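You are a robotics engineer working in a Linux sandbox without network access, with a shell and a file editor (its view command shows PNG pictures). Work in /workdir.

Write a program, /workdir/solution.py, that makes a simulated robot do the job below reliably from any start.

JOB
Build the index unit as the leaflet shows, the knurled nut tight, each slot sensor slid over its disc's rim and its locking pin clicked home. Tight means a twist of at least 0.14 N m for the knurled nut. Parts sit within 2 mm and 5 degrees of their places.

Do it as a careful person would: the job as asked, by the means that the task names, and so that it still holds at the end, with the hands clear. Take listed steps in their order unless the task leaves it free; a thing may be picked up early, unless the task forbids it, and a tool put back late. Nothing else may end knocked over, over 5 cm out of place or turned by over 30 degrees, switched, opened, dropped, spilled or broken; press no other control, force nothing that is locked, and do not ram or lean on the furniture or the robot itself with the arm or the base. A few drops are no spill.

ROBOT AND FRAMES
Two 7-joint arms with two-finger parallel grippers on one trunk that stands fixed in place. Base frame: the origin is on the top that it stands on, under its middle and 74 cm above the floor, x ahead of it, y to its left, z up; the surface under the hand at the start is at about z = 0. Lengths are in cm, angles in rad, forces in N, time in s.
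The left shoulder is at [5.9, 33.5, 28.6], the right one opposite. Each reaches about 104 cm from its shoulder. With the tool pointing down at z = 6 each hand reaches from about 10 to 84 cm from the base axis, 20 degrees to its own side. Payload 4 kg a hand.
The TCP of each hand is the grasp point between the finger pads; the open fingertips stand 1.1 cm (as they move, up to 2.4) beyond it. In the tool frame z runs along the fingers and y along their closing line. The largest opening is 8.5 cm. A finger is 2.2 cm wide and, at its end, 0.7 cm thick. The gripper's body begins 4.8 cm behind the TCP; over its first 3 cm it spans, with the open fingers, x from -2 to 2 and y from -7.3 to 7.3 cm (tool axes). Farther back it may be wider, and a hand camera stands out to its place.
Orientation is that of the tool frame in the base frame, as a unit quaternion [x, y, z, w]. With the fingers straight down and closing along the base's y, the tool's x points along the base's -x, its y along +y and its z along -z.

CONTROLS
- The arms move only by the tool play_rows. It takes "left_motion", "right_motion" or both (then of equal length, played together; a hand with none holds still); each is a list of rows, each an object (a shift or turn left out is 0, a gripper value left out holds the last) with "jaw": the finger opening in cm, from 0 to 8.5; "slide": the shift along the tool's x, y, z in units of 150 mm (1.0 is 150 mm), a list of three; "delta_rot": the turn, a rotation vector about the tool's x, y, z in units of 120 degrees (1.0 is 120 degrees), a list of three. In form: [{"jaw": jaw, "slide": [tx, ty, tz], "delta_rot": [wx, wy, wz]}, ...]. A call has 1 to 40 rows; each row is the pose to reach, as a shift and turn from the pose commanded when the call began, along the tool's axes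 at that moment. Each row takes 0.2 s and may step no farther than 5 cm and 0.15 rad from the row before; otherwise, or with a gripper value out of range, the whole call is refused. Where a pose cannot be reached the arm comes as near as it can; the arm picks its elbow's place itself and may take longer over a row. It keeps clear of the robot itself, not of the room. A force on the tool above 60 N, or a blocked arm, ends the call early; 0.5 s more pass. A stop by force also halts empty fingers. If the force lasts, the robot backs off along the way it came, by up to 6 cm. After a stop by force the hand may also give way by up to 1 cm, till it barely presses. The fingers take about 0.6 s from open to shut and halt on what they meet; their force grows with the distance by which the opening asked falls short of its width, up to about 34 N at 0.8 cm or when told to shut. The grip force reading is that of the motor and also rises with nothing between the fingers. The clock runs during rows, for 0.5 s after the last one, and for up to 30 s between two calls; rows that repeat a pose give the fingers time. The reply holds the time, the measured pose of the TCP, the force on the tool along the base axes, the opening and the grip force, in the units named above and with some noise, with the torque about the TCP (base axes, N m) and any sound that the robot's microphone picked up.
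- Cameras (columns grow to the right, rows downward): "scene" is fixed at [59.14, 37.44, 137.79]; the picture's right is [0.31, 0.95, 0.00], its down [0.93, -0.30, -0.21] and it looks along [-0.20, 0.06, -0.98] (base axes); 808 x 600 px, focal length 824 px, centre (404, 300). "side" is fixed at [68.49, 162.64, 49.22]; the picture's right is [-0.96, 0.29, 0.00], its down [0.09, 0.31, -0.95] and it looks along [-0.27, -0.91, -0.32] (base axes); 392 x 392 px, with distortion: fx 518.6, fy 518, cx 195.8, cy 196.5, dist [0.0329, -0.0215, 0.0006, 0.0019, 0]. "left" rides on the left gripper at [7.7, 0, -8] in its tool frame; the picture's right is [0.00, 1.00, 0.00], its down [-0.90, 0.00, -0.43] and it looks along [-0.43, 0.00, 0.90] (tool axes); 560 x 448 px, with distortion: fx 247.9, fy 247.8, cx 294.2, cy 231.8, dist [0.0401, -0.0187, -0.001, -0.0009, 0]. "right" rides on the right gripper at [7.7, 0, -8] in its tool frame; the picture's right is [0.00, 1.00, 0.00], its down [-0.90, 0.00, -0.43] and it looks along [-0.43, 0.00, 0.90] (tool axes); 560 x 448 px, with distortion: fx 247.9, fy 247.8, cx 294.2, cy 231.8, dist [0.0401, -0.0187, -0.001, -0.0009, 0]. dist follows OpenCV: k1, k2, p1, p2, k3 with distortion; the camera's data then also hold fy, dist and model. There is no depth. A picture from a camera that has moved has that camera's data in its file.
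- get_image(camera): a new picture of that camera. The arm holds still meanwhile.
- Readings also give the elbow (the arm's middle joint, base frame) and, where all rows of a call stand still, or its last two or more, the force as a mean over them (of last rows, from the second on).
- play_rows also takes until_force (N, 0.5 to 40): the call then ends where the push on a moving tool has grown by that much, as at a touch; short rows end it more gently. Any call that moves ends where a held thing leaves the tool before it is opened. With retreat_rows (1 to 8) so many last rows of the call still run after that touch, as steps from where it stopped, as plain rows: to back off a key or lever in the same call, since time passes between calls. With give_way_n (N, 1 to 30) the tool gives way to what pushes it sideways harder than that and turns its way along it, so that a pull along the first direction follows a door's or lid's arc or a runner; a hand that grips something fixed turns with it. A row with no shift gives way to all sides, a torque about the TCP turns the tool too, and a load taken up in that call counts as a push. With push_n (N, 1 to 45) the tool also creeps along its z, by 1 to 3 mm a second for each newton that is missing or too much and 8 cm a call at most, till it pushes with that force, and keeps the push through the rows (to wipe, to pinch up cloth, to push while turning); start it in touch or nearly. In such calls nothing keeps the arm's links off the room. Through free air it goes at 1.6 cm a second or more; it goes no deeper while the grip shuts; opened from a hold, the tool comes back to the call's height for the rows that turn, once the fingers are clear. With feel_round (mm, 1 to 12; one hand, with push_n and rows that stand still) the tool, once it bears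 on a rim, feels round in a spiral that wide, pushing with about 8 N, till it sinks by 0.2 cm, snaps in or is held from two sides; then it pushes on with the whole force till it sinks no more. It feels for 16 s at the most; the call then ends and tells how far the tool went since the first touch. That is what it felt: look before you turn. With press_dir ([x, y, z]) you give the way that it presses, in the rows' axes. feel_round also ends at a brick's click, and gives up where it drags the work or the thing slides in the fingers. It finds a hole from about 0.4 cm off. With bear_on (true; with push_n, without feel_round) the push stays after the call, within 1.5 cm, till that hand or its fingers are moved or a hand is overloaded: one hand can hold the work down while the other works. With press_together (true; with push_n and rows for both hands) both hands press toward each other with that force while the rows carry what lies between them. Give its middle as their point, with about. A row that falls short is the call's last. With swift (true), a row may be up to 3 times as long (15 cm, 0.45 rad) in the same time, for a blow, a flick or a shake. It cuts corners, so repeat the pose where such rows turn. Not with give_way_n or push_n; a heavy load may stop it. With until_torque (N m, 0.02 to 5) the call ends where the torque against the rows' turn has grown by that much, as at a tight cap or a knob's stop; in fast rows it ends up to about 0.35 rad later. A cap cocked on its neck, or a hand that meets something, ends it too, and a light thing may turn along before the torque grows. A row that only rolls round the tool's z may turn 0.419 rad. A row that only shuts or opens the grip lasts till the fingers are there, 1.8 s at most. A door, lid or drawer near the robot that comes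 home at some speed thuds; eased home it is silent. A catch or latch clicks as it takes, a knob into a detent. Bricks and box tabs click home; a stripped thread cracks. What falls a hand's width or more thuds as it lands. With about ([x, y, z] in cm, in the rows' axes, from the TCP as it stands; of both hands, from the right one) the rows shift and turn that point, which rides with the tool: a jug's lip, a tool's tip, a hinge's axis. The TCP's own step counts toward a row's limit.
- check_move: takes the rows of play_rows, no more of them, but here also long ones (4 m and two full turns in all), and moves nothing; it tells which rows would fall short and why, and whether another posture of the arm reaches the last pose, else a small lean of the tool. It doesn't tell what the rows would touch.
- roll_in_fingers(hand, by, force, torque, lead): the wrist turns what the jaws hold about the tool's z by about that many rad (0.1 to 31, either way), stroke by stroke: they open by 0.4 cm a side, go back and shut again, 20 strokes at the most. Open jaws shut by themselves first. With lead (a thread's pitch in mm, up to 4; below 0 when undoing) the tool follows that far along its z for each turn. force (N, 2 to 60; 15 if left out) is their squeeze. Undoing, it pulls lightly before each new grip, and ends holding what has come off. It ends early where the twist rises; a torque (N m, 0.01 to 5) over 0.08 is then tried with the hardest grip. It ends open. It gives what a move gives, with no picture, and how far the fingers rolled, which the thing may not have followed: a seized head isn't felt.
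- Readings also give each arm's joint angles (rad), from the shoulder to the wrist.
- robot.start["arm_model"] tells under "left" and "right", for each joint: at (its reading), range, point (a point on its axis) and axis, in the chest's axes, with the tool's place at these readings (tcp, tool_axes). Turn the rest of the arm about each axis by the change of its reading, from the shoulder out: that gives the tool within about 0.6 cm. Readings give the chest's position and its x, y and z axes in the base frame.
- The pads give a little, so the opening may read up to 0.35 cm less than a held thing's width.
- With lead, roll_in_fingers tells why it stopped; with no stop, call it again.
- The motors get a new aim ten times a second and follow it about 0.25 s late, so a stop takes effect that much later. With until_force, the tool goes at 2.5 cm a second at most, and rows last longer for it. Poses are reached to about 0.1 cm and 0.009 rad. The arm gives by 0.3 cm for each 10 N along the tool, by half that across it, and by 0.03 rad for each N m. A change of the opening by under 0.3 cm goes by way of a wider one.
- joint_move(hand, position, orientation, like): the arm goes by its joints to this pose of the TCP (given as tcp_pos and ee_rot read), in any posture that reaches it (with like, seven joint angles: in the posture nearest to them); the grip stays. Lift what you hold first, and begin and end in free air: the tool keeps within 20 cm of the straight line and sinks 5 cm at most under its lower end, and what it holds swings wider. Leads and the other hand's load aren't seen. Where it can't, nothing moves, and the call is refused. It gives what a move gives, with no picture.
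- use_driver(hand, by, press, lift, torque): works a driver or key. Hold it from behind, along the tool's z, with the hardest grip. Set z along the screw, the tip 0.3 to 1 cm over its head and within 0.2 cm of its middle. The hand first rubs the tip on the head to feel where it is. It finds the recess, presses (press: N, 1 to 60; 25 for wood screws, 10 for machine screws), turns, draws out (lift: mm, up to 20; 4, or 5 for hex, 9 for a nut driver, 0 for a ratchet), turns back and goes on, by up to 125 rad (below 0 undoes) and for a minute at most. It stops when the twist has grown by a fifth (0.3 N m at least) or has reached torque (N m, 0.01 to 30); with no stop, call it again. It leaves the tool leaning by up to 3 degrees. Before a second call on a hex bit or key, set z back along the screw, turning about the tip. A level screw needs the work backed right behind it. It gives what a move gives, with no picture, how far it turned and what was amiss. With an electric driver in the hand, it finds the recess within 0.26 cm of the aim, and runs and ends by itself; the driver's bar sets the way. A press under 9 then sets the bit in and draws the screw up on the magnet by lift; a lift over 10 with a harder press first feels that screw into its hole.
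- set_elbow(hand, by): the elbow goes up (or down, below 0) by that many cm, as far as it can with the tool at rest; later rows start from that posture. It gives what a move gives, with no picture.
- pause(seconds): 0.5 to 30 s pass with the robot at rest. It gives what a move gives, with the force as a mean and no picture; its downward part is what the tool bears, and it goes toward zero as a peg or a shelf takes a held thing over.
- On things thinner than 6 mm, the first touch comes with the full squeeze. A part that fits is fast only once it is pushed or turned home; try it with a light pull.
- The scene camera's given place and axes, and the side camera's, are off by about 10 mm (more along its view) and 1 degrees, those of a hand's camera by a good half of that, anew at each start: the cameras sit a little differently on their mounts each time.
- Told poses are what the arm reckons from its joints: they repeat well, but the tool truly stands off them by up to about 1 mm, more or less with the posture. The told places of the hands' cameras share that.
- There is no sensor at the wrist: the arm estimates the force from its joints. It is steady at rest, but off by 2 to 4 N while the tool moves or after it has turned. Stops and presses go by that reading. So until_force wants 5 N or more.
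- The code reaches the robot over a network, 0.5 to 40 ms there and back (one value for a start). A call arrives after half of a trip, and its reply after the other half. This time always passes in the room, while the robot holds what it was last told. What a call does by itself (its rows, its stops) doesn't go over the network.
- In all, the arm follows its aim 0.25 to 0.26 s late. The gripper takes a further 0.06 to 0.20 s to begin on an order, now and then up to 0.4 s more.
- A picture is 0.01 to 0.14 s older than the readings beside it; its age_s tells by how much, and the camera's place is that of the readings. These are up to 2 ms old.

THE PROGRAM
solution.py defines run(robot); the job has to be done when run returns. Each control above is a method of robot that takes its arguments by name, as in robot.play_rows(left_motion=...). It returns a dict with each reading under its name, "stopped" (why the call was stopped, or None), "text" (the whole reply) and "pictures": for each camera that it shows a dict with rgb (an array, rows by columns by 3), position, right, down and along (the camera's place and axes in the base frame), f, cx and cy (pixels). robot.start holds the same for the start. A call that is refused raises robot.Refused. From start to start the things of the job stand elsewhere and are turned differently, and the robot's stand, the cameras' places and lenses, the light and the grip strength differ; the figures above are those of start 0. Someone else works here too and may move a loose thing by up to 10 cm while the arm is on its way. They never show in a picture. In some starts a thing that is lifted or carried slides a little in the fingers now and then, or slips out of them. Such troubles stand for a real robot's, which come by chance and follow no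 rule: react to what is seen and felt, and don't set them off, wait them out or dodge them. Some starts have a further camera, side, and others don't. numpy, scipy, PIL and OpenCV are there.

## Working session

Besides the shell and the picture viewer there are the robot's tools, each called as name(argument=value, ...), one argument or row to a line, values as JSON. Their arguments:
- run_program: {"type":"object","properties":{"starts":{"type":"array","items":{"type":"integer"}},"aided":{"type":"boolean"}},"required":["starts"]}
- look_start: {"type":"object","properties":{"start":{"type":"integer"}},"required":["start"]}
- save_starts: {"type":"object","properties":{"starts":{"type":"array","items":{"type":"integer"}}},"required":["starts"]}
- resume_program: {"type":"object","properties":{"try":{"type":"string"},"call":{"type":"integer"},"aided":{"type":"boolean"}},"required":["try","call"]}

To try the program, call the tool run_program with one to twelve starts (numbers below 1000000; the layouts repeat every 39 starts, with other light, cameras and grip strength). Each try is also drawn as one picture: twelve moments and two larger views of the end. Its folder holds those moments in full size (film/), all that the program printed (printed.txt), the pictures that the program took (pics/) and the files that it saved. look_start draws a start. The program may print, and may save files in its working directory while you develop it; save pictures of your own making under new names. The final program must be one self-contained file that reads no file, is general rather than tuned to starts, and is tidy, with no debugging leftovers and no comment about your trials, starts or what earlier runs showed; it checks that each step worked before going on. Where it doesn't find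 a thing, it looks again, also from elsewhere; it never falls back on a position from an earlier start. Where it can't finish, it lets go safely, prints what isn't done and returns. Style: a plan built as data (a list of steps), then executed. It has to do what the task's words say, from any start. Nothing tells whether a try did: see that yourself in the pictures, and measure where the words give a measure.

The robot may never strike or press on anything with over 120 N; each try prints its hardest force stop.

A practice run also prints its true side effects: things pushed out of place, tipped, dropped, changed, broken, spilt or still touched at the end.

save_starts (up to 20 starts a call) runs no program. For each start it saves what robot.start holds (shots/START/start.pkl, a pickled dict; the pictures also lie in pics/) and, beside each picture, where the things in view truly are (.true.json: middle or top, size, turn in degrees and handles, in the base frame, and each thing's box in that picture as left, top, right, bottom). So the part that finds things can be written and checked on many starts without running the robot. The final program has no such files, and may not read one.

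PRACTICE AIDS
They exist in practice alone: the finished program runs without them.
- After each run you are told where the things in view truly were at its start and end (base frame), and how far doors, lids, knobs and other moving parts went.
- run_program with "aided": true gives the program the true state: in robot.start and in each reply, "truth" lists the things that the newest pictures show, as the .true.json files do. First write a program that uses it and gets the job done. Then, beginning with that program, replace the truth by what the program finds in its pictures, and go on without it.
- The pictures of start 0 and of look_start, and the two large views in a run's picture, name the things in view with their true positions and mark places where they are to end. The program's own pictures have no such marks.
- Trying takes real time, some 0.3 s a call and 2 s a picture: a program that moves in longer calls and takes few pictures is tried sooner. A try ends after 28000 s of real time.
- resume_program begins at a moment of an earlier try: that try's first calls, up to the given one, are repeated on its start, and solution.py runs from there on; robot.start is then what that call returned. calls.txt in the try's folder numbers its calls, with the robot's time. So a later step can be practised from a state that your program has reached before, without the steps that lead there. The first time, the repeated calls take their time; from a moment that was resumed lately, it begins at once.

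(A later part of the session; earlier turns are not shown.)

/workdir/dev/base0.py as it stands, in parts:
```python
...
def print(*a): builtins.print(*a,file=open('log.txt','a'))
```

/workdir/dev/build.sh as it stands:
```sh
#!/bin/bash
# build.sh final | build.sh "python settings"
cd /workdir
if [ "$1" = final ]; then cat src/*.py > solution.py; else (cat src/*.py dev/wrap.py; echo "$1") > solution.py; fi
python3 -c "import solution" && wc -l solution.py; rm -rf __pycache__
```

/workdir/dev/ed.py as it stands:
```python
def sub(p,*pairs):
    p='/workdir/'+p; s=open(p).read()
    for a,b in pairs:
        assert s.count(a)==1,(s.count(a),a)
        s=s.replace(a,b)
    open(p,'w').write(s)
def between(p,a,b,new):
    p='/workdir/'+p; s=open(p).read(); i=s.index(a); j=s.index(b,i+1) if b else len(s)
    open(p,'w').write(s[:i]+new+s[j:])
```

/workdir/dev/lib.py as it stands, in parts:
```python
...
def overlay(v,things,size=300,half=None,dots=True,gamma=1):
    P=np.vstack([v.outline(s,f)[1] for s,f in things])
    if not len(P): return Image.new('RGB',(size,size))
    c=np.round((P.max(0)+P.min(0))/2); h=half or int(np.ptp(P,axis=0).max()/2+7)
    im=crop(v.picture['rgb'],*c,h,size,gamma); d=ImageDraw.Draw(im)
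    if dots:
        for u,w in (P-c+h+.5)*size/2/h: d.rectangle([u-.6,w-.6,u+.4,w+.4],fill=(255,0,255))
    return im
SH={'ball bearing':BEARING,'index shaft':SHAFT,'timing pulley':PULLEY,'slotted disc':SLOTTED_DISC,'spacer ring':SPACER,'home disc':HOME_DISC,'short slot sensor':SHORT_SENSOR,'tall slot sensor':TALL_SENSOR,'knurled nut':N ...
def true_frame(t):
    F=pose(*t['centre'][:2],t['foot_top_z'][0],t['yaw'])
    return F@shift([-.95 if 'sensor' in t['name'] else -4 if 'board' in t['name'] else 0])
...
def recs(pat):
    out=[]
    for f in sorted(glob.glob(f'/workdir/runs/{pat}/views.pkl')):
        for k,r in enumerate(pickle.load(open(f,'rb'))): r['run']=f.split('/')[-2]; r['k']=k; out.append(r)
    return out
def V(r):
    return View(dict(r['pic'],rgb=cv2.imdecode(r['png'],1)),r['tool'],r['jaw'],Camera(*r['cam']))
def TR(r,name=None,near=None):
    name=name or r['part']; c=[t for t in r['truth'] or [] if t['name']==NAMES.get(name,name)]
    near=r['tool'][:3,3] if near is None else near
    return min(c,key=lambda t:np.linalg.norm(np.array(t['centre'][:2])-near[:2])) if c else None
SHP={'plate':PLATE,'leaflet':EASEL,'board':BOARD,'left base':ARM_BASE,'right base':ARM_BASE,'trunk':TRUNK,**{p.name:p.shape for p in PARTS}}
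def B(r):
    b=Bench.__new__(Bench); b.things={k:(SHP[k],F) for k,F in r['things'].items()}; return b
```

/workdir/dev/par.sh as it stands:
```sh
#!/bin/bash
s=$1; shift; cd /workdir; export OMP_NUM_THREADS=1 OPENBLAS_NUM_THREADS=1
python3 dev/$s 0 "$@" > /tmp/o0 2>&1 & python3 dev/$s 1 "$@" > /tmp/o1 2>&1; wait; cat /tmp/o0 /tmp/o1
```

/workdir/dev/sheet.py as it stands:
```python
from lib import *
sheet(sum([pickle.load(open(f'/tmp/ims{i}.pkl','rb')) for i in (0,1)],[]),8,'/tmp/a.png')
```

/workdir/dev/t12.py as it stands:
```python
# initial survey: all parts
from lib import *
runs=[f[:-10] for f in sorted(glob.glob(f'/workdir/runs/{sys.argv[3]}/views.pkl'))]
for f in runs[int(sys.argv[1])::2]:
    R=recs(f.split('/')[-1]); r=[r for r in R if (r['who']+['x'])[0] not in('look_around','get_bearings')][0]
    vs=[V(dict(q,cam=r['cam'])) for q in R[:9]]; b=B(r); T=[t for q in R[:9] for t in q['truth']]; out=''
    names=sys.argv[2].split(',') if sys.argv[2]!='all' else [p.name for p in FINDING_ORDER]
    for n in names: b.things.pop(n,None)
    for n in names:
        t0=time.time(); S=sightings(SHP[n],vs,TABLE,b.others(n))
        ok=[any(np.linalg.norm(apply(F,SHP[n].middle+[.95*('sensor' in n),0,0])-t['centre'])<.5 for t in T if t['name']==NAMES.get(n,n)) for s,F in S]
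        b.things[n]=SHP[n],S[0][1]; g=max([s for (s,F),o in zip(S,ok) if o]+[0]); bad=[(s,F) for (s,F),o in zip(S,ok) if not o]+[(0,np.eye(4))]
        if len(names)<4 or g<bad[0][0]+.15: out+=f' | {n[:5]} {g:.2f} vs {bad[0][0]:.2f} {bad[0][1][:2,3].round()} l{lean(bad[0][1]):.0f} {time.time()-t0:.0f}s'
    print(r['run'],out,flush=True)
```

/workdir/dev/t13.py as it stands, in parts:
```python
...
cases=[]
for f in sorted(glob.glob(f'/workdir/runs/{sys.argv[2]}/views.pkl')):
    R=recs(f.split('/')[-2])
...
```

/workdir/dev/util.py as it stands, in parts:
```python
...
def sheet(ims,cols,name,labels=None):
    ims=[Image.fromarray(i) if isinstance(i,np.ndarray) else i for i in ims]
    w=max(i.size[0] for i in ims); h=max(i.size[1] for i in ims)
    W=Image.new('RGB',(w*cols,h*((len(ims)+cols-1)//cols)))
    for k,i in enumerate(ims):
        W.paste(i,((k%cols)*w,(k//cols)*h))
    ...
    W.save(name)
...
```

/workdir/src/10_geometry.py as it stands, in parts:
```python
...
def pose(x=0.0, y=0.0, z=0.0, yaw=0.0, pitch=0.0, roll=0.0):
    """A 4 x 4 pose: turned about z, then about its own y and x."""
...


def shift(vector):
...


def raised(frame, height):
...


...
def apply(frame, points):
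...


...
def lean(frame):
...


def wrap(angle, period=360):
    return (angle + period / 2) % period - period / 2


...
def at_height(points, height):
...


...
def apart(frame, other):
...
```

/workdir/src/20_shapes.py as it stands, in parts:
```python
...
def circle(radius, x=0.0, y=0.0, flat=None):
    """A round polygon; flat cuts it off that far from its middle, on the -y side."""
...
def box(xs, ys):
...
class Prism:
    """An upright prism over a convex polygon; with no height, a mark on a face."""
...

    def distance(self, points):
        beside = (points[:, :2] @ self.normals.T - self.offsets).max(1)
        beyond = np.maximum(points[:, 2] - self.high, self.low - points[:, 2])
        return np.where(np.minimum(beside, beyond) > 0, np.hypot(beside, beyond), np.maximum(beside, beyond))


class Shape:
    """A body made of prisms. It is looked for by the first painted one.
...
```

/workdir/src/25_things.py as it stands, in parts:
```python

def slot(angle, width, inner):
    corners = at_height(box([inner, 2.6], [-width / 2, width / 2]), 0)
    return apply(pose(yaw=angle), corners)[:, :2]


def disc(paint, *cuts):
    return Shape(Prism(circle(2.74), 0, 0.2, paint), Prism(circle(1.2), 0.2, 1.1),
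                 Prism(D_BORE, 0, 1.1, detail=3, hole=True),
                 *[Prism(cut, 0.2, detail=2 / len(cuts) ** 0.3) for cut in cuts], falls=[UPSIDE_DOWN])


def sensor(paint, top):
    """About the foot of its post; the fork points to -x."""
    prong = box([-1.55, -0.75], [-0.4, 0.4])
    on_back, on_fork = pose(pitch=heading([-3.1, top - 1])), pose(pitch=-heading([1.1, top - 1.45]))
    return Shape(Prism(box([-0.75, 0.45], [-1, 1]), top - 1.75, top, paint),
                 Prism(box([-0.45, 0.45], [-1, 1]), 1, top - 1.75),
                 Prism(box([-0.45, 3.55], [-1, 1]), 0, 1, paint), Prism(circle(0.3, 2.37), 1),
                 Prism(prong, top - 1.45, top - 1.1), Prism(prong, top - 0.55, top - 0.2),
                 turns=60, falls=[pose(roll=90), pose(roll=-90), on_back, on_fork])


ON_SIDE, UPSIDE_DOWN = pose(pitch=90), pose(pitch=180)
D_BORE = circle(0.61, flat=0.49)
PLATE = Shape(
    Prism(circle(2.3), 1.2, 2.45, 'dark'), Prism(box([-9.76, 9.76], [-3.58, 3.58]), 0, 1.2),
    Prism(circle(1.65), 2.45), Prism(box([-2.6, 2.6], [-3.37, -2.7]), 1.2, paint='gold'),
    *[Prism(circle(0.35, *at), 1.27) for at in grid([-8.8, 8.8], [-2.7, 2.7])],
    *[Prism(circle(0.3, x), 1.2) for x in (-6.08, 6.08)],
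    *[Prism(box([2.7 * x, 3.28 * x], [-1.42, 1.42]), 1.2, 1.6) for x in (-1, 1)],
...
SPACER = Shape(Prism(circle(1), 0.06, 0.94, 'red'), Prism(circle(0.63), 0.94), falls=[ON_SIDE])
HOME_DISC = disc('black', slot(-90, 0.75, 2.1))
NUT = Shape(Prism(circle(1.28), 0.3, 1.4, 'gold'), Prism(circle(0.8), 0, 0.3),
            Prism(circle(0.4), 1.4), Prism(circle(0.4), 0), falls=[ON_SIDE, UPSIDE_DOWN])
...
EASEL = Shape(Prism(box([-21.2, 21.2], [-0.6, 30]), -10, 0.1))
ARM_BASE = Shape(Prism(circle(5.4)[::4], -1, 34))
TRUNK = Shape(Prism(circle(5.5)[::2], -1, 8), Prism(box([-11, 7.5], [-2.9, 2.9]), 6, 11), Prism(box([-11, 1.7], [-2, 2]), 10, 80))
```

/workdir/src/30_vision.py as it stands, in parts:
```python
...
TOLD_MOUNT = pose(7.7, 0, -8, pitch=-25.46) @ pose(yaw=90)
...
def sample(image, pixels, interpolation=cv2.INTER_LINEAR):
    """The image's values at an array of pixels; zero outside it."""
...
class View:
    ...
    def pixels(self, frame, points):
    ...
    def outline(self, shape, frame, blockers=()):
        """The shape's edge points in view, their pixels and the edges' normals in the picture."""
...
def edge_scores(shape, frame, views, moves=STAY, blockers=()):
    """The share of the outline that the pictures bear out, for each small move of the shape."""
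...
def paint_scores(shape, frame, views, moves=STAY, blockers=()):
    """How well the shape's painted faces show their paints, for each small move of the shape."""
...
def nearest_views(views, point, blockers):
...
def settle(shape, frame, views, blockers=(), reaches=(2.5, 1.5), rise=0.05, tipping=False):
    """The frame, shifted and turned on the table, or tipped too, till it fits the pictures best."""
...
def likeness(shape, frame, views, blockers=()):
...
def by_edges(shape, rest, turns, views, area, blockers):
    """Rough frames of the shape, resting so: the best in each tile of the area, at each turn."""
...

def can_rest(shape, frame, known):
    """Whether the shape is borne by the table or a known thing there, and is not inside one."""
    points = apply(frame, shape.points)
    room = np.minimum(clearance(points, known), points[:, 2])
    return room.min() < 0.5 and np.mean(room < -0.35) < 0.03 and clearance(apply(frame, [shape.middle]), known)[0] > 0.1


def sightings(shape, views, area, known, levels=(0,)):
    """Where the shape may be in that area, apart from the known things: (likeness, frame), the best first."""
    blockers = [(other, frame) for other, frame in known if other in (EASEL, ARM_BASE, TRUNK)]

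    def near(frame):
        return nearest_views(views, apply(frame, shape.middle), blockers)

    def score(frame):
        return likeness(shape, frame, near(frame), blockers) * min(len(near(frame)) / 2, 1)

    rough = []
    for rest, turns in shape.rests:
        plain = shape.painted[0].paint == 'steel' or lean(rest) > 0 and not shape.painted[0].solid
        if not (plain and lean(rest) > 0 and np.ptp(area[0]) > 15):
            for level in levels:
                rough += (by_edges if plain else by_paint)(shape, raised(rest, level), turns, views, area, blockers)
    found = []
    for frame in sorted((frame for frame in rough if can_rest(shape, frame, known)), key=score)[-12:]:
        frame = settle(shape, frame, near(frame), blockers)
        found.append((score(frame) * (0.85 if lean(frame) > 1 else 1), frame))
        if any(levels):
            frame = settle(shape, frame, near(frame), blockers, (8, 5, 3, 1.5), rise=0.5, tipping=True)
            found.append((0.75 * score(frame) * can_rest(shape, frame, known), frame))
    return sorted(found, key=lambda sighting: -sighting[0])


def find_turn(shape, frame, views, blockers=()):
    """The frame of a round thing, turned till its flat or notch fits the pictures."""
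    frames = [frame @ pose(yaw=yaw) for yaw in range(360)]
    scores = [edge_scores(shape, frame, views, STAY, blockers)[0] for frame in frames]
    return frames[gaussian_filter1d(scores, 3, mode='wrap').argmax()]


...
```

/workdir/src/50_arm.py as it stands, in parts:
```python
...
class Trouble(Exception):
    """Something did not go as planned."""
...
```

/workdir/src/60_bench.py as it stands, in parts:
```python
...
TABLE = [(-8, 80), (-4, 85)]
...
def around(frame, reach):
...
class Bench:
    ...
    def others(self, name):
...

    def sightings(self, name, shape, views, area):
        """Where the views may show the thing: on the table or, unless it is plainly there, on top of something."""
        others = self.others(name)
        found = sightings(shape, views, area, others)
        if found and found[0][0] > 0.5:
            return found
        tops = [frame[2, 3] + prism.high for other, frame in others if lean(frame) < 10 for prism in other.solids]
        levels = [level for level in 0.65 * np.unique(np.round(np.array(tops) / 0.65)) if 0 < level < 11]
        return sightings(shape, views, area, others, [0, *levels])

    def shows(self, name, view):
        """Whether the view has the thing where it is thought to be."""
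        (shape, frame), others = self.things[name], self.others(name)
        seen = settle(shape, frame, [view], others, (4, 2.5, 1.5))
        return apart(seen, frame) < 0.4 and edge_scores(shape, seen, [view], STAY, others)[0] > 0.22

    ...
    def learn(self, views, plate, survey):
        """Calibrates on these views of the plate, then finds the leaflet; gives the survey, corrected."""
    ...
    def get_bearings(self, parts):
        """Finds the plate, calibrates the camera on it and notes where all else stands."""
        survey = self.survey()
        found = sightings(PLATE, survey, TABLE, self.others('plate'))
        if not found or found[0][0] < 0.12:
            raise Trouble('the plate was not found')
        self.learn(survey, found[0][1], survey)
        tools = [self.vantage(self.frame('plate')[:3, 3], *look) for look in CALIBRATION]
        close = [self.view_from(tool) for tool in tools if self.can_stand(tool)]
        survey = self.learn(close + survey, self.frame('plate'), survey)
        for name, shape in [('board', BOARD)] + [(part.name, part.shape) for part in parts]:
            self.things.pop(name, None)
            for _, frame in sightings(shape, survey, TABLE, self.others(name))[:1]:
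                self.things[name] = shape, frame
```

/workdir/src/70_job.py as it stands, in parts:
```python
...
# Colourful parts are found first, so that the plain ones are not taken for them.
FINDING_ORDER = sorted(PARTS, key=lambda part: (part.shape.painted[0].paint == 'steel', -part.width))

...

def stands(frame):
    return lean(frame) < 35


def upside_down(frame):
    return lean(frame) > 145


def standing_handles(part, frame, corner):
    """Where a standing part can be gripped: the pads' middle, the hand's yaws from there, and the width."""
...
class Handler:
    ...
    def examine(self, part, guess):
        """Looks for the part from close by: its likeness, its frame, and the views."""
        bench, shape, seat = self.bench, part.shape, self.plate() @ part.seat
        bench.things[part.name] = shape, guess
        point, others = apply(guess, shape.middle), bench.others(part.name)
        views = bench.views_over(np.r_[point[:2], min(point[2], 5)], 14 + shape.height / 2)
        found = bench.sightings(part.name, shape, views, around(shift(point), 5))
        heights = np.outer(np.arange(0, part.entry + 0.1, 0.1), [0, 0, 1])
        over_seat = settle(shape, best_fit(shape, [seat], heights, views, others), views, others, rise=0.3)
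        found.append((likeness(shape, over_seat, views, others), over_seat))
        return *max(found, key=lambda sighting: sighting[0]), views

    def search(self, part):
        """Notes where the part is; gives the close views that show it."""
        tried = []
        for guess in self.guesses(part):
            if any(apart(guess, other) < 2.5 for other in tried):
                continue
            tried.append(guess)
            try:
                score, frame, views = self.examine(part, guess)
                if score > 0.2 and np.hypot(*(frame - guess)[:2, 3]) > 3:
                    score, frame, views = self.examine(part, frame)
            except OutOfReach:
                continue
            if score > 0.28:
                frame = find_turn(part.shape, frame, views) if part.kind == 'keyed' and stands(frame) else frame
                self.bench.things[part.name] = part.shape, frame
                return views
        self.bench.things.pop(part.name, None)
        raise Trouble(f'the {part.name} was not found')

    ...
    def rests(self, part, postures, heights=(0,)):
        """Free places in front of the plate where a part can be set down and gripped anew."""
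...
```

```bash
cd /workdir && cat > dev/t14.py <<'E'
# the two discs against each other in the survey
from lib import *
runs=[f[:-10] for f in sorted(glob.glob(f'/workdir/runs/{sys.argv[2]}/views.pkl'))]
for f in runs[int(sys.argv[1])::2]:
    R=recs(f.split('/')[-1]); r=[r for r in R if (r['who']+['x'])[0] not in('look_around','get_bearings')][0]
    vs=[V(dict(q,cam=r['cam'])) for q in R[:9]]; T={t['name']:t for q in R[:9] for t in q['truth']}; out=''
    for n in 'home disc','slotted disc':
        for m in 'home disc','slotted disc':
            F=true_frame(T[m]); near=nearest_views(vs,F[:3,3],()); F=settle(SHP[n],pose(*F[:3,3]),near)
            out+=f" | {n[0]}@{m[0]} e{edge_scores(SHP[n],F,near)[0]:.2f} p{paint_scores(SHP[n],F,near)[0]:.2f}"
    for m in 'home disc','slotted disc':
        F=true_frame(T[m]); near=nearest_views(vs,F[:3,3],())
        out+=f" {m[0]}:"+str([int(np.median(sample(np.float32(v.picture['rgb']*r['cam'][1]),v.pixels(F,at_height(circle(1.8),.2))))) for v in near])
    print(r['run'][:3],r['run'][9:],out,flush=True)
E
dev/par.sh t14.py '03[79]*'
```

```text
037 0  | h@h e0.49 p0.81 | h@s e0.61 p0.36 | s@h e0.27 p0.39 | s@s e0.41 p0.98 h:[47, 32, 22] s:[89, 84, 64, 67]
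037 17  | h@h e0.57 p0.82 | h@s e0.63 p0.19 | s@h e0.31 p0.28 | s@s e0.40 p0.90 h:[66, 28, 27, 29] s:[128, 201, 91, 84]
037 30  | h@h e0.50 p0.89 | h@s e0.62 p0.37 | s@h e0.25 p0.25 | s@s e0.40 p1.00 h:[28, 27, 27] s:[84, 76, 82]
037 37  | h@h e0.51 p0.74 | h@s e0.63 p0.23 | s@h e0.25 p0.53 | s@s e0.43 p0.96 h:[84, 34, 26, 29] s:[146, 87, 120, 91]
037 7  | h@h e0.53 p0.58 | h@s e0.62 p0.24 | s@h e0.29 p0.69 | s@s e0.43 p0.97 h:[60, 31, 46, 121] s:[102, 242, 88, 83]
039 2  | h@h e0.49 p0.66 | h@s e0.60 p0.25 | s@h e0.24 p0.71 | s@s e0.39 p0.95 h:[68, 32, 54, 29] s:[91, 85, 85, 174]
039 5  | h@h e0.50 p0.90 | h@s e0.59 p0.20 | s@h e0.25 p0.24 | s@s e0.43 p0.93 h:[35, 25, 29] s:[184, 130, 83, 77]
039 9  | h@h e0.55 p0.94 | h@s e0.67 p0.35 | s@h e0.31 p0.16 | s@s e0.43 p0.98 h:[28, 30, 28, 29] s:[87, 81, 73]
037 13  | h@h e0.48 p0.70 | h@s e0.63 p0.36 | s@h e0.25 p0.51 | s@s e0.38 p0.99 h:[33, 38, 129, 29] s:[99, 83, 80, 82]
037 29  | h@h e0.56 p0.67 | h@s e0.62 p0.28 | s@h e0.33 p0.56 | s@s e0.44 p0.84 h:[34, 91, 28, 59] s:[86, 174, 82, 80]
037 35  | h@h e0.51 p0.69 | h@s e0.55 p0.19 | s@h e0.26 p0.58 | s@s e0.39 p0.77 h:[97, 37, 27] s:[92, 156, 68, 144]
037 4  | h@h e0.49 p0.79 | h@s e0.59 p0.27 | s@h e0.26 p0.39 | s@s e0.46 p0.96 h:[68, 31, 31, 29] s:[86, 85, 257, 88]
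039 1  | h@h e0.52 p0.72 | h@s e0.64 p0.34 | s@h e0.28 p0.56 | s@s e0.41 p0.99 h:[75, 40, 31, 28] s:[100, 87, 86, 78]
039 3  | h@h e0.45 p0.90 | h@s e0.63 p0.35 | s@h e0.20 p0.33 | s@s e0.41 p1.00 h:[34, 37, 29, 25] s:[82, 87, 76]
039 6  | h@h e0.51 p0.77 | h@s e0.63 p0.34 | s@h e0.29 p0.41 | s@s e0.44 p0.95 h:[76, 28, 32, 29] s:[100, 82, 81, 80]
```

```bash
cd /workdir && python3 - <<'E'
exec(open('dev/ed.py').read())
sub('src/70_job.py',("(part.shape.painted[0].paint == 'steel', -part.width)","(part.shape.painted[0].paint in ('steel', 'black'), -part.width)"))
E
cat > dev/t15.py <<'E'
# re-surveys after a fall
from lib import *
for f in sorted(glob.glob('/workdir/runs/039*/views.pkl')):
    R=recs(f.split('/')[-2]); S=[r for r in R if 'survey' in r['who'] and r['part']]
    for k in range(0,len(S),9):
        r=S[k]; t=[x for x in (TR(q) for q in S[k:k+9]) if x]
        print(r['run'],r['k'],r['part'],t and (t[-1]['centre'],t[-1]['tilt'],t[-1]['foot_top_z']))
E
python3 dev/t15.py
```

```text
039_start1 28 bearing ([60.1, 49.3, 1.6], 90, [-0.2, 3.4])
039_start2 42 shaft ([52.1, 43.1, 4.1], 0, [0.0, 8.2])
039_start2 71 slotted disc ([37.9, 41.4, 1.5], 21, [-0.3, 3.3])
039_start2 86 spacer ([56.1, 53.7, 0.5], 180, [0.0, 1.0])
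039_start5 24 bearing ([44.3, 55.2, 1.6], 90, [-0.6, 3.8])
039_start5 39 shaft ([33.0, 39.3, 0.9], 96, [-0.6, 2.4])
039_start5 68 spacer ([41.2, 45.2, 1.0], 90, [-0.1, 2.2])
039_start6 33 shaft ([23.2, 39.8, 0.9], 96, [-1.0, 2.9])
039_start9 39 shaft ([40.7, 29.5, 6.3], 0, [2.2, 10.4])
```

```bash
cd /workdir && cat > dev/t15.py <<'E'
# re-surveys after a fall
from lib import *
cases=[]
for f in sorted(glob.glob('/workdir/runs/039*/views.pkl')):
    R=recs(f.split('/')[-2]); S=[r for r in R if 'survey' in r['who'] and r['part']]
    cases+=[S[k:k+9] for k in range(0,len(S),9)]
for c in cases[int(sys.argv[1])::2]:
    r=c[0]; t=[x for x in (TR(q) for q in c) if x][-1]; n=r['part']; S=SHP[n]
    if not 80<t['tilt']<100: continue
    vs=[V(q) for q in c]; known=B(r).others(n); blockers=[(o,F) for o,F in known if o in (EASEL,ARM_BASE,TRUNK)]
    t0=time.time(); rest,turns=S.rests[1]
    near=lambda F:nearest_views(vs,apply(F,S.middle),blockers)
    score=lambda F:likeness(S,F,near(F),blockers)*min(len(near(F))/2,1)
    rough=[F for F in by_edges(S,rest,turns,vs,around(shift(t['centre']),25),blockers) if can_rest(S,F,known)]
    t1=time.time()
    found=sorted([(score(G),G) for F in sorted(rough,key=score)[-24:] for G in [settle(S,F,near(F),blockers)]],key=lambda x:-x[0])
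    print(r['run'],n,t['centre'],f'{t1-t0:.0f}s {time.time()-t1:.0f}s'); seen=[]
    for s,F in found:
        p=apply(F,S.middle)
        if all(np.linalg.norm(p-q)>2 for q in seen) and len(seen)<5: seen.append(p); print('   %.2f'%s,p.round(1),'e%.2f p%.2f'%(edge_scores(S,F,near(F))[0],paint_scores(S,F,near(F))[0]),'OK' if np.linalg.norm(p-t['centre'])<1 else '',flush=True)
E
time dev/par.sh t15.py
```

```text
039_start1 bearing [60.1, 49.3, 1.6] 42s 10s
   0.33 [60.2 49.2  1.6] e0.47 p0.50 OK
   0.25 [42.8 72.4  1.6] e0.32 p0.64 
   0.25 [38.2 73.9  1.6] e0.35 p0.50 
039_start5 bearing [44.3, 55.2, 1.6] 40s 13s
   0.34 [44.3 55.2  1.6] e0.56 p0.37 OK
   0.28 [47.3 69.1  1.6] e0.36 p0.63 
   0.21 [34.9 70.7  1.6] e0.30 p0.50 
   0.20 [42.1 77.2  1.6] e0.28 p0.50 
   0.19 [53.6 52.4  1.6] e0.26 p0.50 
039_start5 spacer [41.2, 45.2, 1.0] 28s 12s
   0.51 [41.3 45.1  1. ] e0.51 p0.97 OK
   0.09 [43.6 56.   1. ] e0.28 p0.09 
   0.04 [33.2 69.1  1. ] e0.45 p0.01 
039_start5 shaft [33.0, 39.3, 0.9] 101s 17s
   0.35 [32.9 39.2  0.9] e0.36 p0.93 OK
   0.23 [36.2 21.3  0.9] e0.23 p0.96 
   0.20 [33.4 18.4  0.9] e0.21 p0.95 
   0.15 [ 8.1 28.4  0.9] e0.18 p0.85 
   0.15 [40.5 31.8  0.9] e0.20 p0.55 
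039_start6 shaft [23.2, 39.8, 0.9] 96s 20s
   0.25 [23.1 39.6  0.9] e0.26 p0.95 OK
   0.19 [-1.8 22.5  0.9] e0.23 p0.67 
   0.19 [ 0.8 36.8  0.9] e0.19 p0.66 
   0.17 [38.7 23.9  0.9] e0.18 p0.91 
   0.17 [35.2 23.7  0.9] e0.19 p0.77 
real	3m55.318s
user	6m3.644s
sys	0m16.695s
```

```bash
cd /workdir && python3 - <<'E'
exec(open('dev/ed.py').read())
between('src/30_vision.py','def sightings(','def find_turn(','''def sightings(shape, rests, views, area, known, tipping=False):
    """Where the shape may rest so in that area, apart from the known things: (likeness, frame), the best first."""
    blockers = [(other, frame) for other, frame in known if other in (EASEL, ARM_BASE, TRUNK)]
    patch = shape.painted[0]

    def near(frame):
        return nearest_views(views, apply(frame, shape.middle), blockers)

    def score(frame):
        return likeness(shape, frame, near(frame), blockers) * min(len(near(frame)) / 2, 1)

    rough = []
    for rest, turns in rests:
        plain = patch.paint == 'steel' or lean(rest) > 0 and not patch.solid
        rough += (by_edges if plain else by_paint)(shape, rest, turns, views, area, blockers)
    found = [(0, np.eye(4))]
    for frame in sorted((frame for frame in rough if can_rest(shape, frame, known)), key=score)[-12:]:
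        frame = settle(shape, frame, near(frame), blockers)
        found.append((score(frame) * (0.95 if lean(frame) > 1 else 1), frame))
        if tipping:
            frame = settle(shape, frame, near(frame), blockers, (8, 5, 3, 1.5), rise=0.5, tipping=True)
            found.append((0.8 * score(frame) * can_rest(shape, frame, known), frame))
    return best_first(found)


''')
sub('src/30_vision.py',('def can_rest(','''def best_first(found):
    return sorted(found, key=lambda sighting: -sighting[0])


def can_rest('''))
between('src/60_bench.py','    def sightings(','    def shows(','''    def sightings(self, name, shape, views, area):
        """Where the views may show the thing: on the table or, unless it is plainly there, on top of something."""
        others, close = self.others(name), np.ptp(area[0]) < 15
        found = sightings(shape, shape.rests, views, area, others)
        if found[0][0] > 0.5:
            return found
        tops = [frame[2, 3] + prism.high for other, frame in others if lean(frame) < 10 for prism in other.solids]
        levels = [level for level in 0.65 * np.unique(np.round(np.array([0, *tops]) / 0.65)) if level < 11]
        rests = [(raised(rest, level), turns) for level in levels for rest, turns in shape.rests[:None if close else 1]]
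        return best_first(found + sightings(shape, rests, views, area, others, tipping=close))

''')
sub('src/60_bench.py',('''        found = sightings(PLATE, survey, TABLE, self.others('plate'))
        if not found or found[0][0] < 0.12:
            raise Trouble('the plate was not found')
        self.learn(survey, found[0][1], survey)''','''        score, plate = sightings(PLATE, PLATE.rests, survey, TABLE, self.others('plate'))[0]
        if score < 0.12:
            raise Trouble('the plate was not found')
        self.learn(survey, plate, survey)'''),
('''            for _, frame in sightings(shape, survey, TABLE, self.others(name))[:1]:
                self.things[name] = shape, frame''','''            for rests, least in (shape.rests[:1], 0.2), (shape.rests, 0.05):
                score, frame = sightings(shape, rests, survey, TABLE, self.others(name))[0]
                if score > least:
                    self.things[name] = shape, frame
                    break'''))
sub('src/70_job.py',("return *max(found, key=lambda sighting: sighting[0]), views","return *best_first(found)[0], views"),("if score > 0.28:","if score > 0.25:"))
sub('dev/t12.py',("S=sightings(SHP[n],vs,TABLE,b.others(n))","S=sightings(SHP[n],SHP[n].rests[:1],vs,TABLE,b.others(n))\n        if S[0][0]<.2: S=sightings(SHP[n],SHP[n].rests,vs,TABLE,b.others(n))"))
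E
time dev/par.sh t13.py '03[789]*'
```

```text
0382 65 bearing true t 180 z 0.8 | 0.84 [0. 0. 0.] l0 alt 0.21 l90 3s
0385 61 bearing true t 90 z 1.6 | 0.32 [ 0.3 -0.3 -0.3] l96 alt 0.15 l90 21s
0392 203 slotted disc true t 21 z 1.5 | 0.37 [-0.1  0.  -0.3] l180 alt 0.34 l21 5s
0392 331 nut true t 180 z 0.7 | 0.46 [ 0.2 -0.1 -0. ] l0 alt 0.46 l180 4s
0392 380 tall sensor true t 90 z 1.0 | 0.50 [-0.   0.1 -0. ] l90 alt 0.20 l115 4s
0395 108 shaft true t 96 z 0.9 | 0.33 [-0.1 -0.1  0. ] l94 alt 0.17 l96 42s
0395 223 spacer true t 90 z 1.0 | 0.53 [ 0.  -0.1 -0. ] l90 alt 0.28 l0 0s
0395 295 nut true t 90 z 1.3 | 0.40 [ 0.  -0.1 -0. ] l90 alt 0.25 l0 5s
0395 353 tall sensor true t 101 z 1.4 | 0.34 [-0.1  0.1  0.2] l94 alt 0.27 l90 21s
0395 378 first pin true t 89 z 1.9 | 0.39 [0.1 0.  0.2] l88 alt 0.25 l90 5s
0396 105 shaft true t 96 z 0.9 | 0.33 [-0.1 -0.4 -0.1] l101 alt 0.33 l96 36s
0399 165 pulley true t 180 z 0.9 | 0.79 [-0.   0.1 -0.1] l0 alt 0.17 l90 0s
0381 63 bearing true t 13 z 2.3 | 0.71 [ 0.1 -0.2 -0.2] l0 alt 0.21 l90 25s
0383 62 bearing true t 91 z 1.7 | 0.42 [-0.1  0.  -0.1] l90 alt 0.29 l90 21s
0391 86 bearing true t 90 z 1.6 | 0.30 [ 0. -0. -0.] l90 alt 0.15 l90 20s
0392 248 spacer true t 180 z 0.5 | 0.83 [-0.1  0.  -0.1] l0 alt 0.30 l90 0s
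0392 357 short sensor true t 100 z 2.2 | 0.45 [-0.1 -0.1  0. ] l100 alt 0.29 l114 19s
0395 64 bearing true t 90 z 1.6 | 0.34 [ 0. -0. -0.] l90 alt 0.11 l87 20s
0395 153 pulley true t 64 z 3.9 | 0.29 [ 0.4 -0.8  0.7] l90 alt 0.26 l0 3s
0395 268 home disc true t 20 z 1.5 | 0.39 [-0.  -0.  -0.1] l21 alt 0.35 l180 1s
0395 329 short sensor true t 90 z 1.1 | 0.46 [ 0.  -0.1 -0.1] l90 alt 0.17 l96 24s
0395 359 first pin true t 88 z 0.7 | 0.39 [0.1 0.  0.1] l88 alt 0.09 l0 4s
0395 403 second pin true t 88 z 0.7 | 0.38 [-0.1 -0.   0. ] l88 alt 0.13 l173 2s
0399 120 shaft true t 0 z 6.3 | 0.36 [ 0.1  0.  -0.3] l0 alt 0.17 l96 44s
real	3m6.235s
user	5m16.614s
sys	0m19.387s
```

```bash
cd /workdir && cat > dev/t16.py <<'E'
from lib import *
R=recs('039_start2'); ims=[]
for n0,name in (331,'nut'),(203,'slotted disc'):
    k=[r['n'] for r in R].index(n0); vs=[V(R[k]),V(R[k+1])]; t=TR(R[k]); S=SHP[name]; print(t)
    found=B(R[k]).sightings(name,S,vs,around(shift(t['centre']),5))
    for lo,hi in (0,35),(145,181):
        s,F=[x for x in found if lo<=lean(x[1])<hi][0]; print(s,F[:3,3],lean(F))
        ims+=[overlay(v,[(S,F)],size=250) for v in vs]
    ims+=[overlay(vs[0],[(S,F)],size=250,dots=False)]
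sheet(ims,5,'/tmp/a.png')
E
python3 dev/t16.py
```

```text
{'name': 'knurled nut', 'centre': [50.3, 64.8, 0.7], 'size': [2.6, 2.6, 1.4], 'yaw': 162.0, 'tilt': 180, 'foot_top_z': [0.0, 1.4]}
0.5499668589522039 [50.278 64.821 -0.011] 0.0
0.45730223544904336 [50.326 64.768  1.338] 180.0
{'name': 'slotted disc', 'centre': [37.9, 41.4, 1.5], 'size': [5.5, 5.5, 1.1], 'yaw': 164.0, 'tilt': 21, 'foot_top_z': [-0.3, 3.3]}
0.34433744745006556 [38.062 41.22   0.948] 21.466634037086934
0.3688138470789055 [37.775 41.401  1.78 ] 180.0
```

View /tmp/a.png

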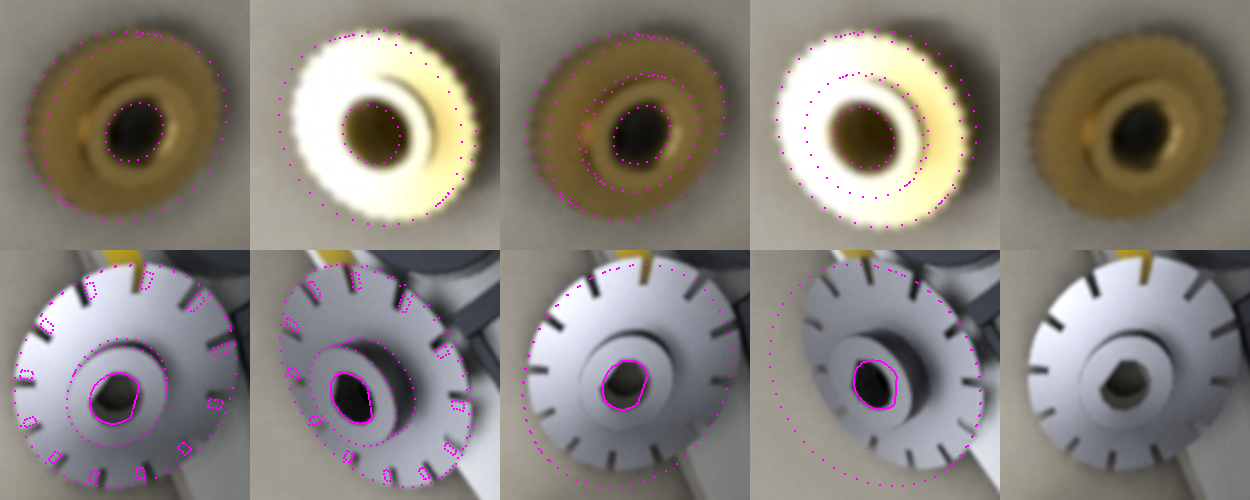

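```bash
cd /workdir && cat > dev/t16.py <<'E'
from lib import *
R=recs('039_start2'); k=[r['n'] for r in R].index(331); vs=[V(R[k]),V(R[k+1])]; t=TR(R[k])
R2=recs('039_start5'); k=[r['n'] for r in R2].index(295); v2=[V(R2[k]),V(R2[k+1])]; t2=TR(R2[k])
F2=B(R2[k]).sightings('nut',NUT,v2,around(shift(t2['centre']),5))[0][1]
for r in .66,.7,.74,.8:
    out=''
    for h in .2,.3,.4,.5:
        S=Shape(Prism(circle(1.28), h, 1.4, 'gold'), Prism(circle(r), 0, h),Prism(circle(0.4), 1.4), Prism(circle(0.4), 0))
        U=settle(S,pose(*t['centre'][:2],0),vs); D=settle(S,pose(*t['centre'][:2],1.4,0,180),vs); L=settle(S,F2,v2)
        out+=f' | h{h} up {edge_scores(S,U,vs)[0]:.2f} down {edge_scores(S,D,vs)[0]:.2f} side {edge_scores(S,L,v2)[0]:.2f}'
    print(r,out)
sheet([overlay(v,[(NUT,F2)],size=300,dots=d) for v in v2 for d in (0,1)],4,'/tmp/a.png')
E
python3 dev/t16.py
```

```text
0.66  | h0.2 up 0.72 down 0.68 side 0.38 | h0.3 up 0.72 down 0.71 side 0.41 | h0.4 up 0.70 down 0.69 side 0.50 | h0.5 up 0.70 down 0.67 side 0.40
0.7  | h0.2 up 0.72 down 0.67 side 0.39 | h0.3 up 0.72 down 0.69 side 0.41 | h0.4 up 0.70 down 0.69 side 0.51 | h0.5 up 0.70 down 0.67 side 0.42
0.74  | h0.2 up 0.72 down 0.68 side 0.40 | h0.3 up 0.72 down 0.67 side 0.44 | h0.4 up 0.70 down 0.67 side 0.52 | h0.5 up 0.70 down 0.67 side 0.43
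0.8  | h0.2 up 0.72 down 0.65 side 0.39 | h0.3 up 0.72 down 0.64 side 0.43 | h0.4 up 0.70 down 0.65 side 0.51 | h0.5 up 0.70 down 0.64 side 0.41
```

View /tmp/a.png

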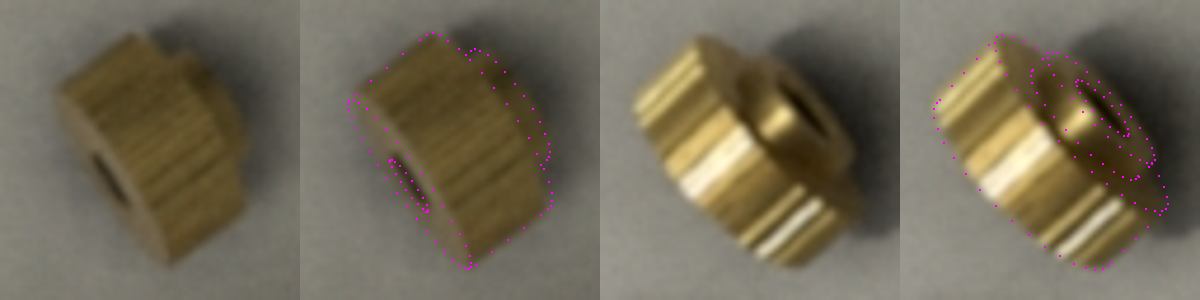

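```bash
cd /workdir && python3 - <<'E'
exec(open('dev/ed.py').read())
sub('src/25_things.py',("Prism(circle(1.28), 0.3, 1.4, 'gold'), Prism(circle(0.8), 0, 0.3)","Prism(circle(1.28), 0.4, 1.4, 'gold'), Prism(circle(0.7), 0, 0.4)"))
between('src/25_things.py','def disc(','def sensor(','''def disc(paint, *cuts):
    return Shape(Prism(circle(2.74), 0, 0.2, paint), Prism(circle(1.2), 0.2, 1.1),
                 Prism(D_BORE, 0, 1.1, detail=3, hole=True), *cuts, falls=[UPSIDE_DOWN])


''')
between('src/25_things.py','def slot(','def disc(','''def slot(angle, width, inner, detail=1):
    corners = at_height(box([inner, 2.6], [-width / 2, width / 2]), 0)
    return Prism(apply(pose(yaw=angle), corners)[:, :2], 0, 0.2, detail=detail, hole=True)


''')
sub('src/25_things.py',("slot(-90, 0.75, 2.1)","slot(-90, 0.75, 2.1, detail=2)"))
sub('src/20_shapes.py',('''    def distance(self, points):
        """How far the points are from the body;''','''    def odds(self, frame):
        """What a fit in that pose is worth. An underside that shows more lines than the top proves more."""
        below, above = [len(self.outline(np.array([0, 0, z]))[0]) for z in (-20, 20)]
        return (0.95 if lean(frame) > 1 else 1) * (np.sqrt(below / above) if upside_down(frame) else 1)

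    def distance(self, points):
        """How far the points are from the body;'''))
sub('src/30_vision.py',("score(frame) * (0.95 if lean(frame) > 1 else 1)","score(frame)"),("* min(len(near(frame)) / 2, 1)","* min(len(near(frame)) / 2, 1) * shape.odds(frame)"),("0.8 * score(frame)","0.85 * score(frame)"))
sub('src/70_job.py',('''def stands(frame):
    return lean(frame) < 35


def upside_down(frame):
    return lean(frame) > 145


''',''))
sub('src/10_geometry.py',('def wrap(','''def stands(frame):
    return lean(frame) < 35


def upside_down(frame):
    return lean(frame) > 145


def wrap('''))
E
cat > dev/t17.py <<'E'
# close pairs on ordinary parts: best and best rival posture
from lib import *
names=sys.argv[3].split(',')
for f in sorted(glob.glob(f'/workdir/runs/{sys.argv[2]}/views.pkl'))[int(sys.argv[1])::2]:
    R=recs(f.split('/')[-2]); out=''; done=set()
    for a,c in zip(R,R[1:]):
        n=a['part']; t=n in names and n not in done and TR(a)
        if t and a['who']==c['who'] and 3<apart(a['tool'],c['tool'])<10.5 and t['tilt']<5 and t['foot_top_z'][0]<.4 and a['hold'] is None:
            C=(a['tool']+c['tool'])/2@TOLD_MOUNT
            if C[2,3]<26 and np.linalg.norm(C[:2,3]-t['centre'][:2])<8:
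                done.add(n); S=SHP[n]; found=sightings(S,S.rests,[V(a),V(c)],around(shift(t['centre']),5),B(a).others(n))
                up=max(s for s,F in found if stands(F)); alt=[x for x in found if not stands(x[1])]+[(0,np.eye(4))]
                out+=f' | {n[:4]} {up:.2f} {alt[0][0]:.2f} l{lean(alt[0][1]):.0f}'
    print(a['run'][:3],a['run'][9:],out,flush=True)
E
time dev/par.sh t17.py '03[789]*' 'nut,home disc,slotted disc,first pin'; dev/par.sh t13.py '039_start[25]' | grep -E 'disc|nut|pin'
```

```text
037 0 
037 17 
037 30 
037 37 
037 7 
038 2 
038 5 
038 8 
039 2  | slot 0.42 0.20 l180 | home 0.42 0.18 l180 | nut 0.58 0.36 l180 | firs 0.72 0.15 l88
039 5  | slot 0.42 0.18 l180 | home 0.46 0.23 l180 | nut 0.71 0.46 l180
039 9  | slot 0.37 0.15 l180
037 13 
037 29 
037 35 
037 4 
038 1 
038 3 
038 6 
039 1 
039 3 
039 6 
0395 268 home disc true t 20 z 1.5 | 0.40 [-0.  -0.  -0.1] l21 alt 0.28 l0 2s
0395 359 first pin true t 88 z 0.7 | 0.39 [0.1 0.  0.1] l88 alt 0.09 l0 4s
0395 403 second pin true t 88 z 0.7 | 0.38 [-0.1 -0.   0. ] l88 alt 0.17 l173 2s
0392 203 slotted disc true t 21 z 1.5 | 0.33 [ 0. -0. -0.] l21 alt 0.18 l180 6s
0392 331 nut true t 180 z 0.7 | 0.60 [ 0. -0. -0.] l180 alt 0.46 l0 0s
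0395 295 nut true t 90 z 1.3 | 0.46 [ 0.  -0.1 -0. ] l90 alt 0.25 l0 6s
0395 378 first pin true t 89 z 1.9 | 0.39 [0.1 0.  0.2] l88 alt 0.25 l90 5s
real	0m6.324s
user	0m6.472s
sys	0m0.359s
```

```bash
cd /workdir && dev/build.sh "ATTEMPTS=4"
```

```text
1664 solution.py
```

run_program(
  starts=[13,35],
  aided=true,
)

```text
start 13: the program ran to its end; ended at 1226 s after 571 calls; force stops 0; side effects: none; picture: runs/040_start13/film.png
truly, at the start (base frame, cm): ball bearing middle [22.6, 48.3, 0.8], turned -145.0 degrees; index shaft middle [27.9, 42.1, 4.1], turned -5.0 degrees; timing pulley middle [49.6, 47.8, 0.9], turned -56.0 degrees; slotted disc middle [55.0, 37.3, 0.6], turned -143.0 degrees; spacer ring middle [43.1, 27.9, 0.5], turned 9.0 degrees; home disc middle [36.9, 49.0, 0.6], turned -67.0 degrees; short slot sensor middle [12.1, 25.2, 2.8], turned -73.0 degrees; tall slot sensor middle [40.5, 22.1, 3.9], turned 65.0 degrees; knurled nut middle [46.6, 33.5, 0.7], turned -113.0 degrees; locking pin middle [21.6, 38.4, 1.8], turned -37.0 degrees; locking pin middle [15.6, 15.7, 1.8], turned -179.0 degrees; index unit leaflet middle [52.6, 13.8, 13.3], turned -137.0 degrees; shaft board middle [25.1, 15.2, 1.1], turned -135.0 degrees
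truly, at the end (base frame, cm): ball bearing middle [36.1, 33.2, 2.5], turned 122.0 degrees; index shaft middle [36.1, 33.2, 5.9], turned -134.0 degrees; timing pulley middle [36.0, 33.2, 5.0], turned -134.0 degrees; slotted disc middle [36.1, 33.2, 6.5], turned -134.0 degrees; spacer ring middle [36.1, 33.2, 7.5], turned 12.0 degrees; home disc middle [36.1, 33.2, 8.6], turned -135.0 degrees; short slot sensor middle [32.7, 29.9, 4.0], turned -135.0 degrees; tall slot sensor middle [39.4, 36.6, 5.1], turned 45.0 degrees; knurled nut middle [36.1, 33.2, 9.9], turned -35.0 degrees; locking pin middle [31.7, 28.9, 2.2], turned 159.0 degrees; locking pin middle [40.4, 37.6, 2.2], turned -73.0 degrees; index unit leaflet middle [52.6, 13.8, 13.3], turned -137.0 degrees; shaft board middle [25.1, 15.2, 1.1], turned -135.0 degrees
The index unit is built.

start 35: the program ran to its end; ended at 1256 s after 593 calls; force stops 0; side effects: none; picture: runs/040_start35/film.png
truly, at the start (base frame, cm): ball bearing middle [32.4, 55.1, 0.8], turned 2.0 degrees; index shaft middle [29.2, 40.9, 4.1], turned 128.0 degrees; timing pulley middle [20.4, 36.1, 0.9], turned 116.0 degrees; slotted disc middle [22.5, 21.8, 0.6], turned -46.0 degrees; spacer ring middle [19.1, 29.0, 0.5], turned 83.0 degrees; home disc middle [37.0, 62.5, 0.6], turned 157.0 degrees; short slot sensor middle [43.0, 47.0, 2.8], turned -40.0 degrees; tall slot sensor middle [12.5, 14.2, 3.9], turned 54.0 degrees; knurled nut middle [51.8, 38.5, 0.7], turned 93.0 degrees; locking pin middle [16.5, 25.4, 1.8], turned 86.0 degrees; locking pin middle [30.5, 4.6, 0.7], turned -137.0 degrees; index unit leaflet middle [55.3, 15.4, 13.3], turned -142.0 degrees; shaft board middle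 [25.8, 12.7, 1.1], turned -119.0 degrees
truly, at the end (base frame, cm): ball bearing middle [36.0, 33.2, 2.5], turned -59.0 degrees; index shaft middle [36.0, 33.2, 5.9], turned -135.0 degrees; timing pulley middle [36.1, 33.3, 5.0], turned -136.0 degrees; slotted disc middle [36.1, 33.3, 6.5], turned -136.0 degrees; spacer ring middle [36.1, 33.3, 7.5], turned -176.0 degrees; home disc middle [36.0, 33.3, 8.6], turned -135.0 degrees; short slot sensor middle [32.7, 29.9, 4.0], turned -135.0 degrees; tall slot sensor middle [39.4, 36.6, 5.1], turned 45.0 degrees; knurled nut middle [36.0, 33.2, 9.9], turned -48.0 degrees; locking pin middle [31.7, 28.9, 2.2], turned 11.0 degrees; locking pin middle [40.4, 37.6, 2.2], turned 120.0 degrees; index unit leaflet middle [55.3, 15.4, 13.3], turned -142.0 degrees; shaft board middle [25.8, 12.7, 1.1], turned -119.0 degrees
The index unit is built.
```

```bash
cd /workdir; ls runs/040_start13; cat runs/040_start13/printed.txt; for r in 13 35; do grep -E 'TROUBLE|RELAY|END' runs/040_start$r/log.txt | cut -c1-150; done; grep STEP runs/040_start13/log.txt | awk '{printf "%s %s:%s  ", $2,$3,$NF}'; df -h /workdir | tail -1; du -sh runs
```

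```text
calls.txt
film
film.png
log.txt
pics
printed.txt
solution.py
views.pkl
The index unit is built.
  plan_move [12.3  24.62  6.01] y-253 t32 -> [35.46 44.26  6.02] y-165 t32 RELAY (2s)
END 571 real 1765
  plan_move [30.25  4.34  2.81] y45 t5 -> [38.29 48.14  3.37] y-149 t5 RELAY (11s)
END 593 real 1842
make_room call:0  look_around call:4  fit bearing:139  fit shaft:210  find_flat call:303  fit pulley:327  fit slotted:376  fit spacer:439  fit home:500  fit nut:540  run_nut_down call:612  tighten_nut call:1132  aim_notch 2:1228  fit short:1311  fit tall:1453  fit first:1522  fit second:1612  aim_notch 3.5:1686  inspect nut:1722  withdraw call:1762  /dev/vda        252G  3.8G   78G   5% /
2.2G	runs
```

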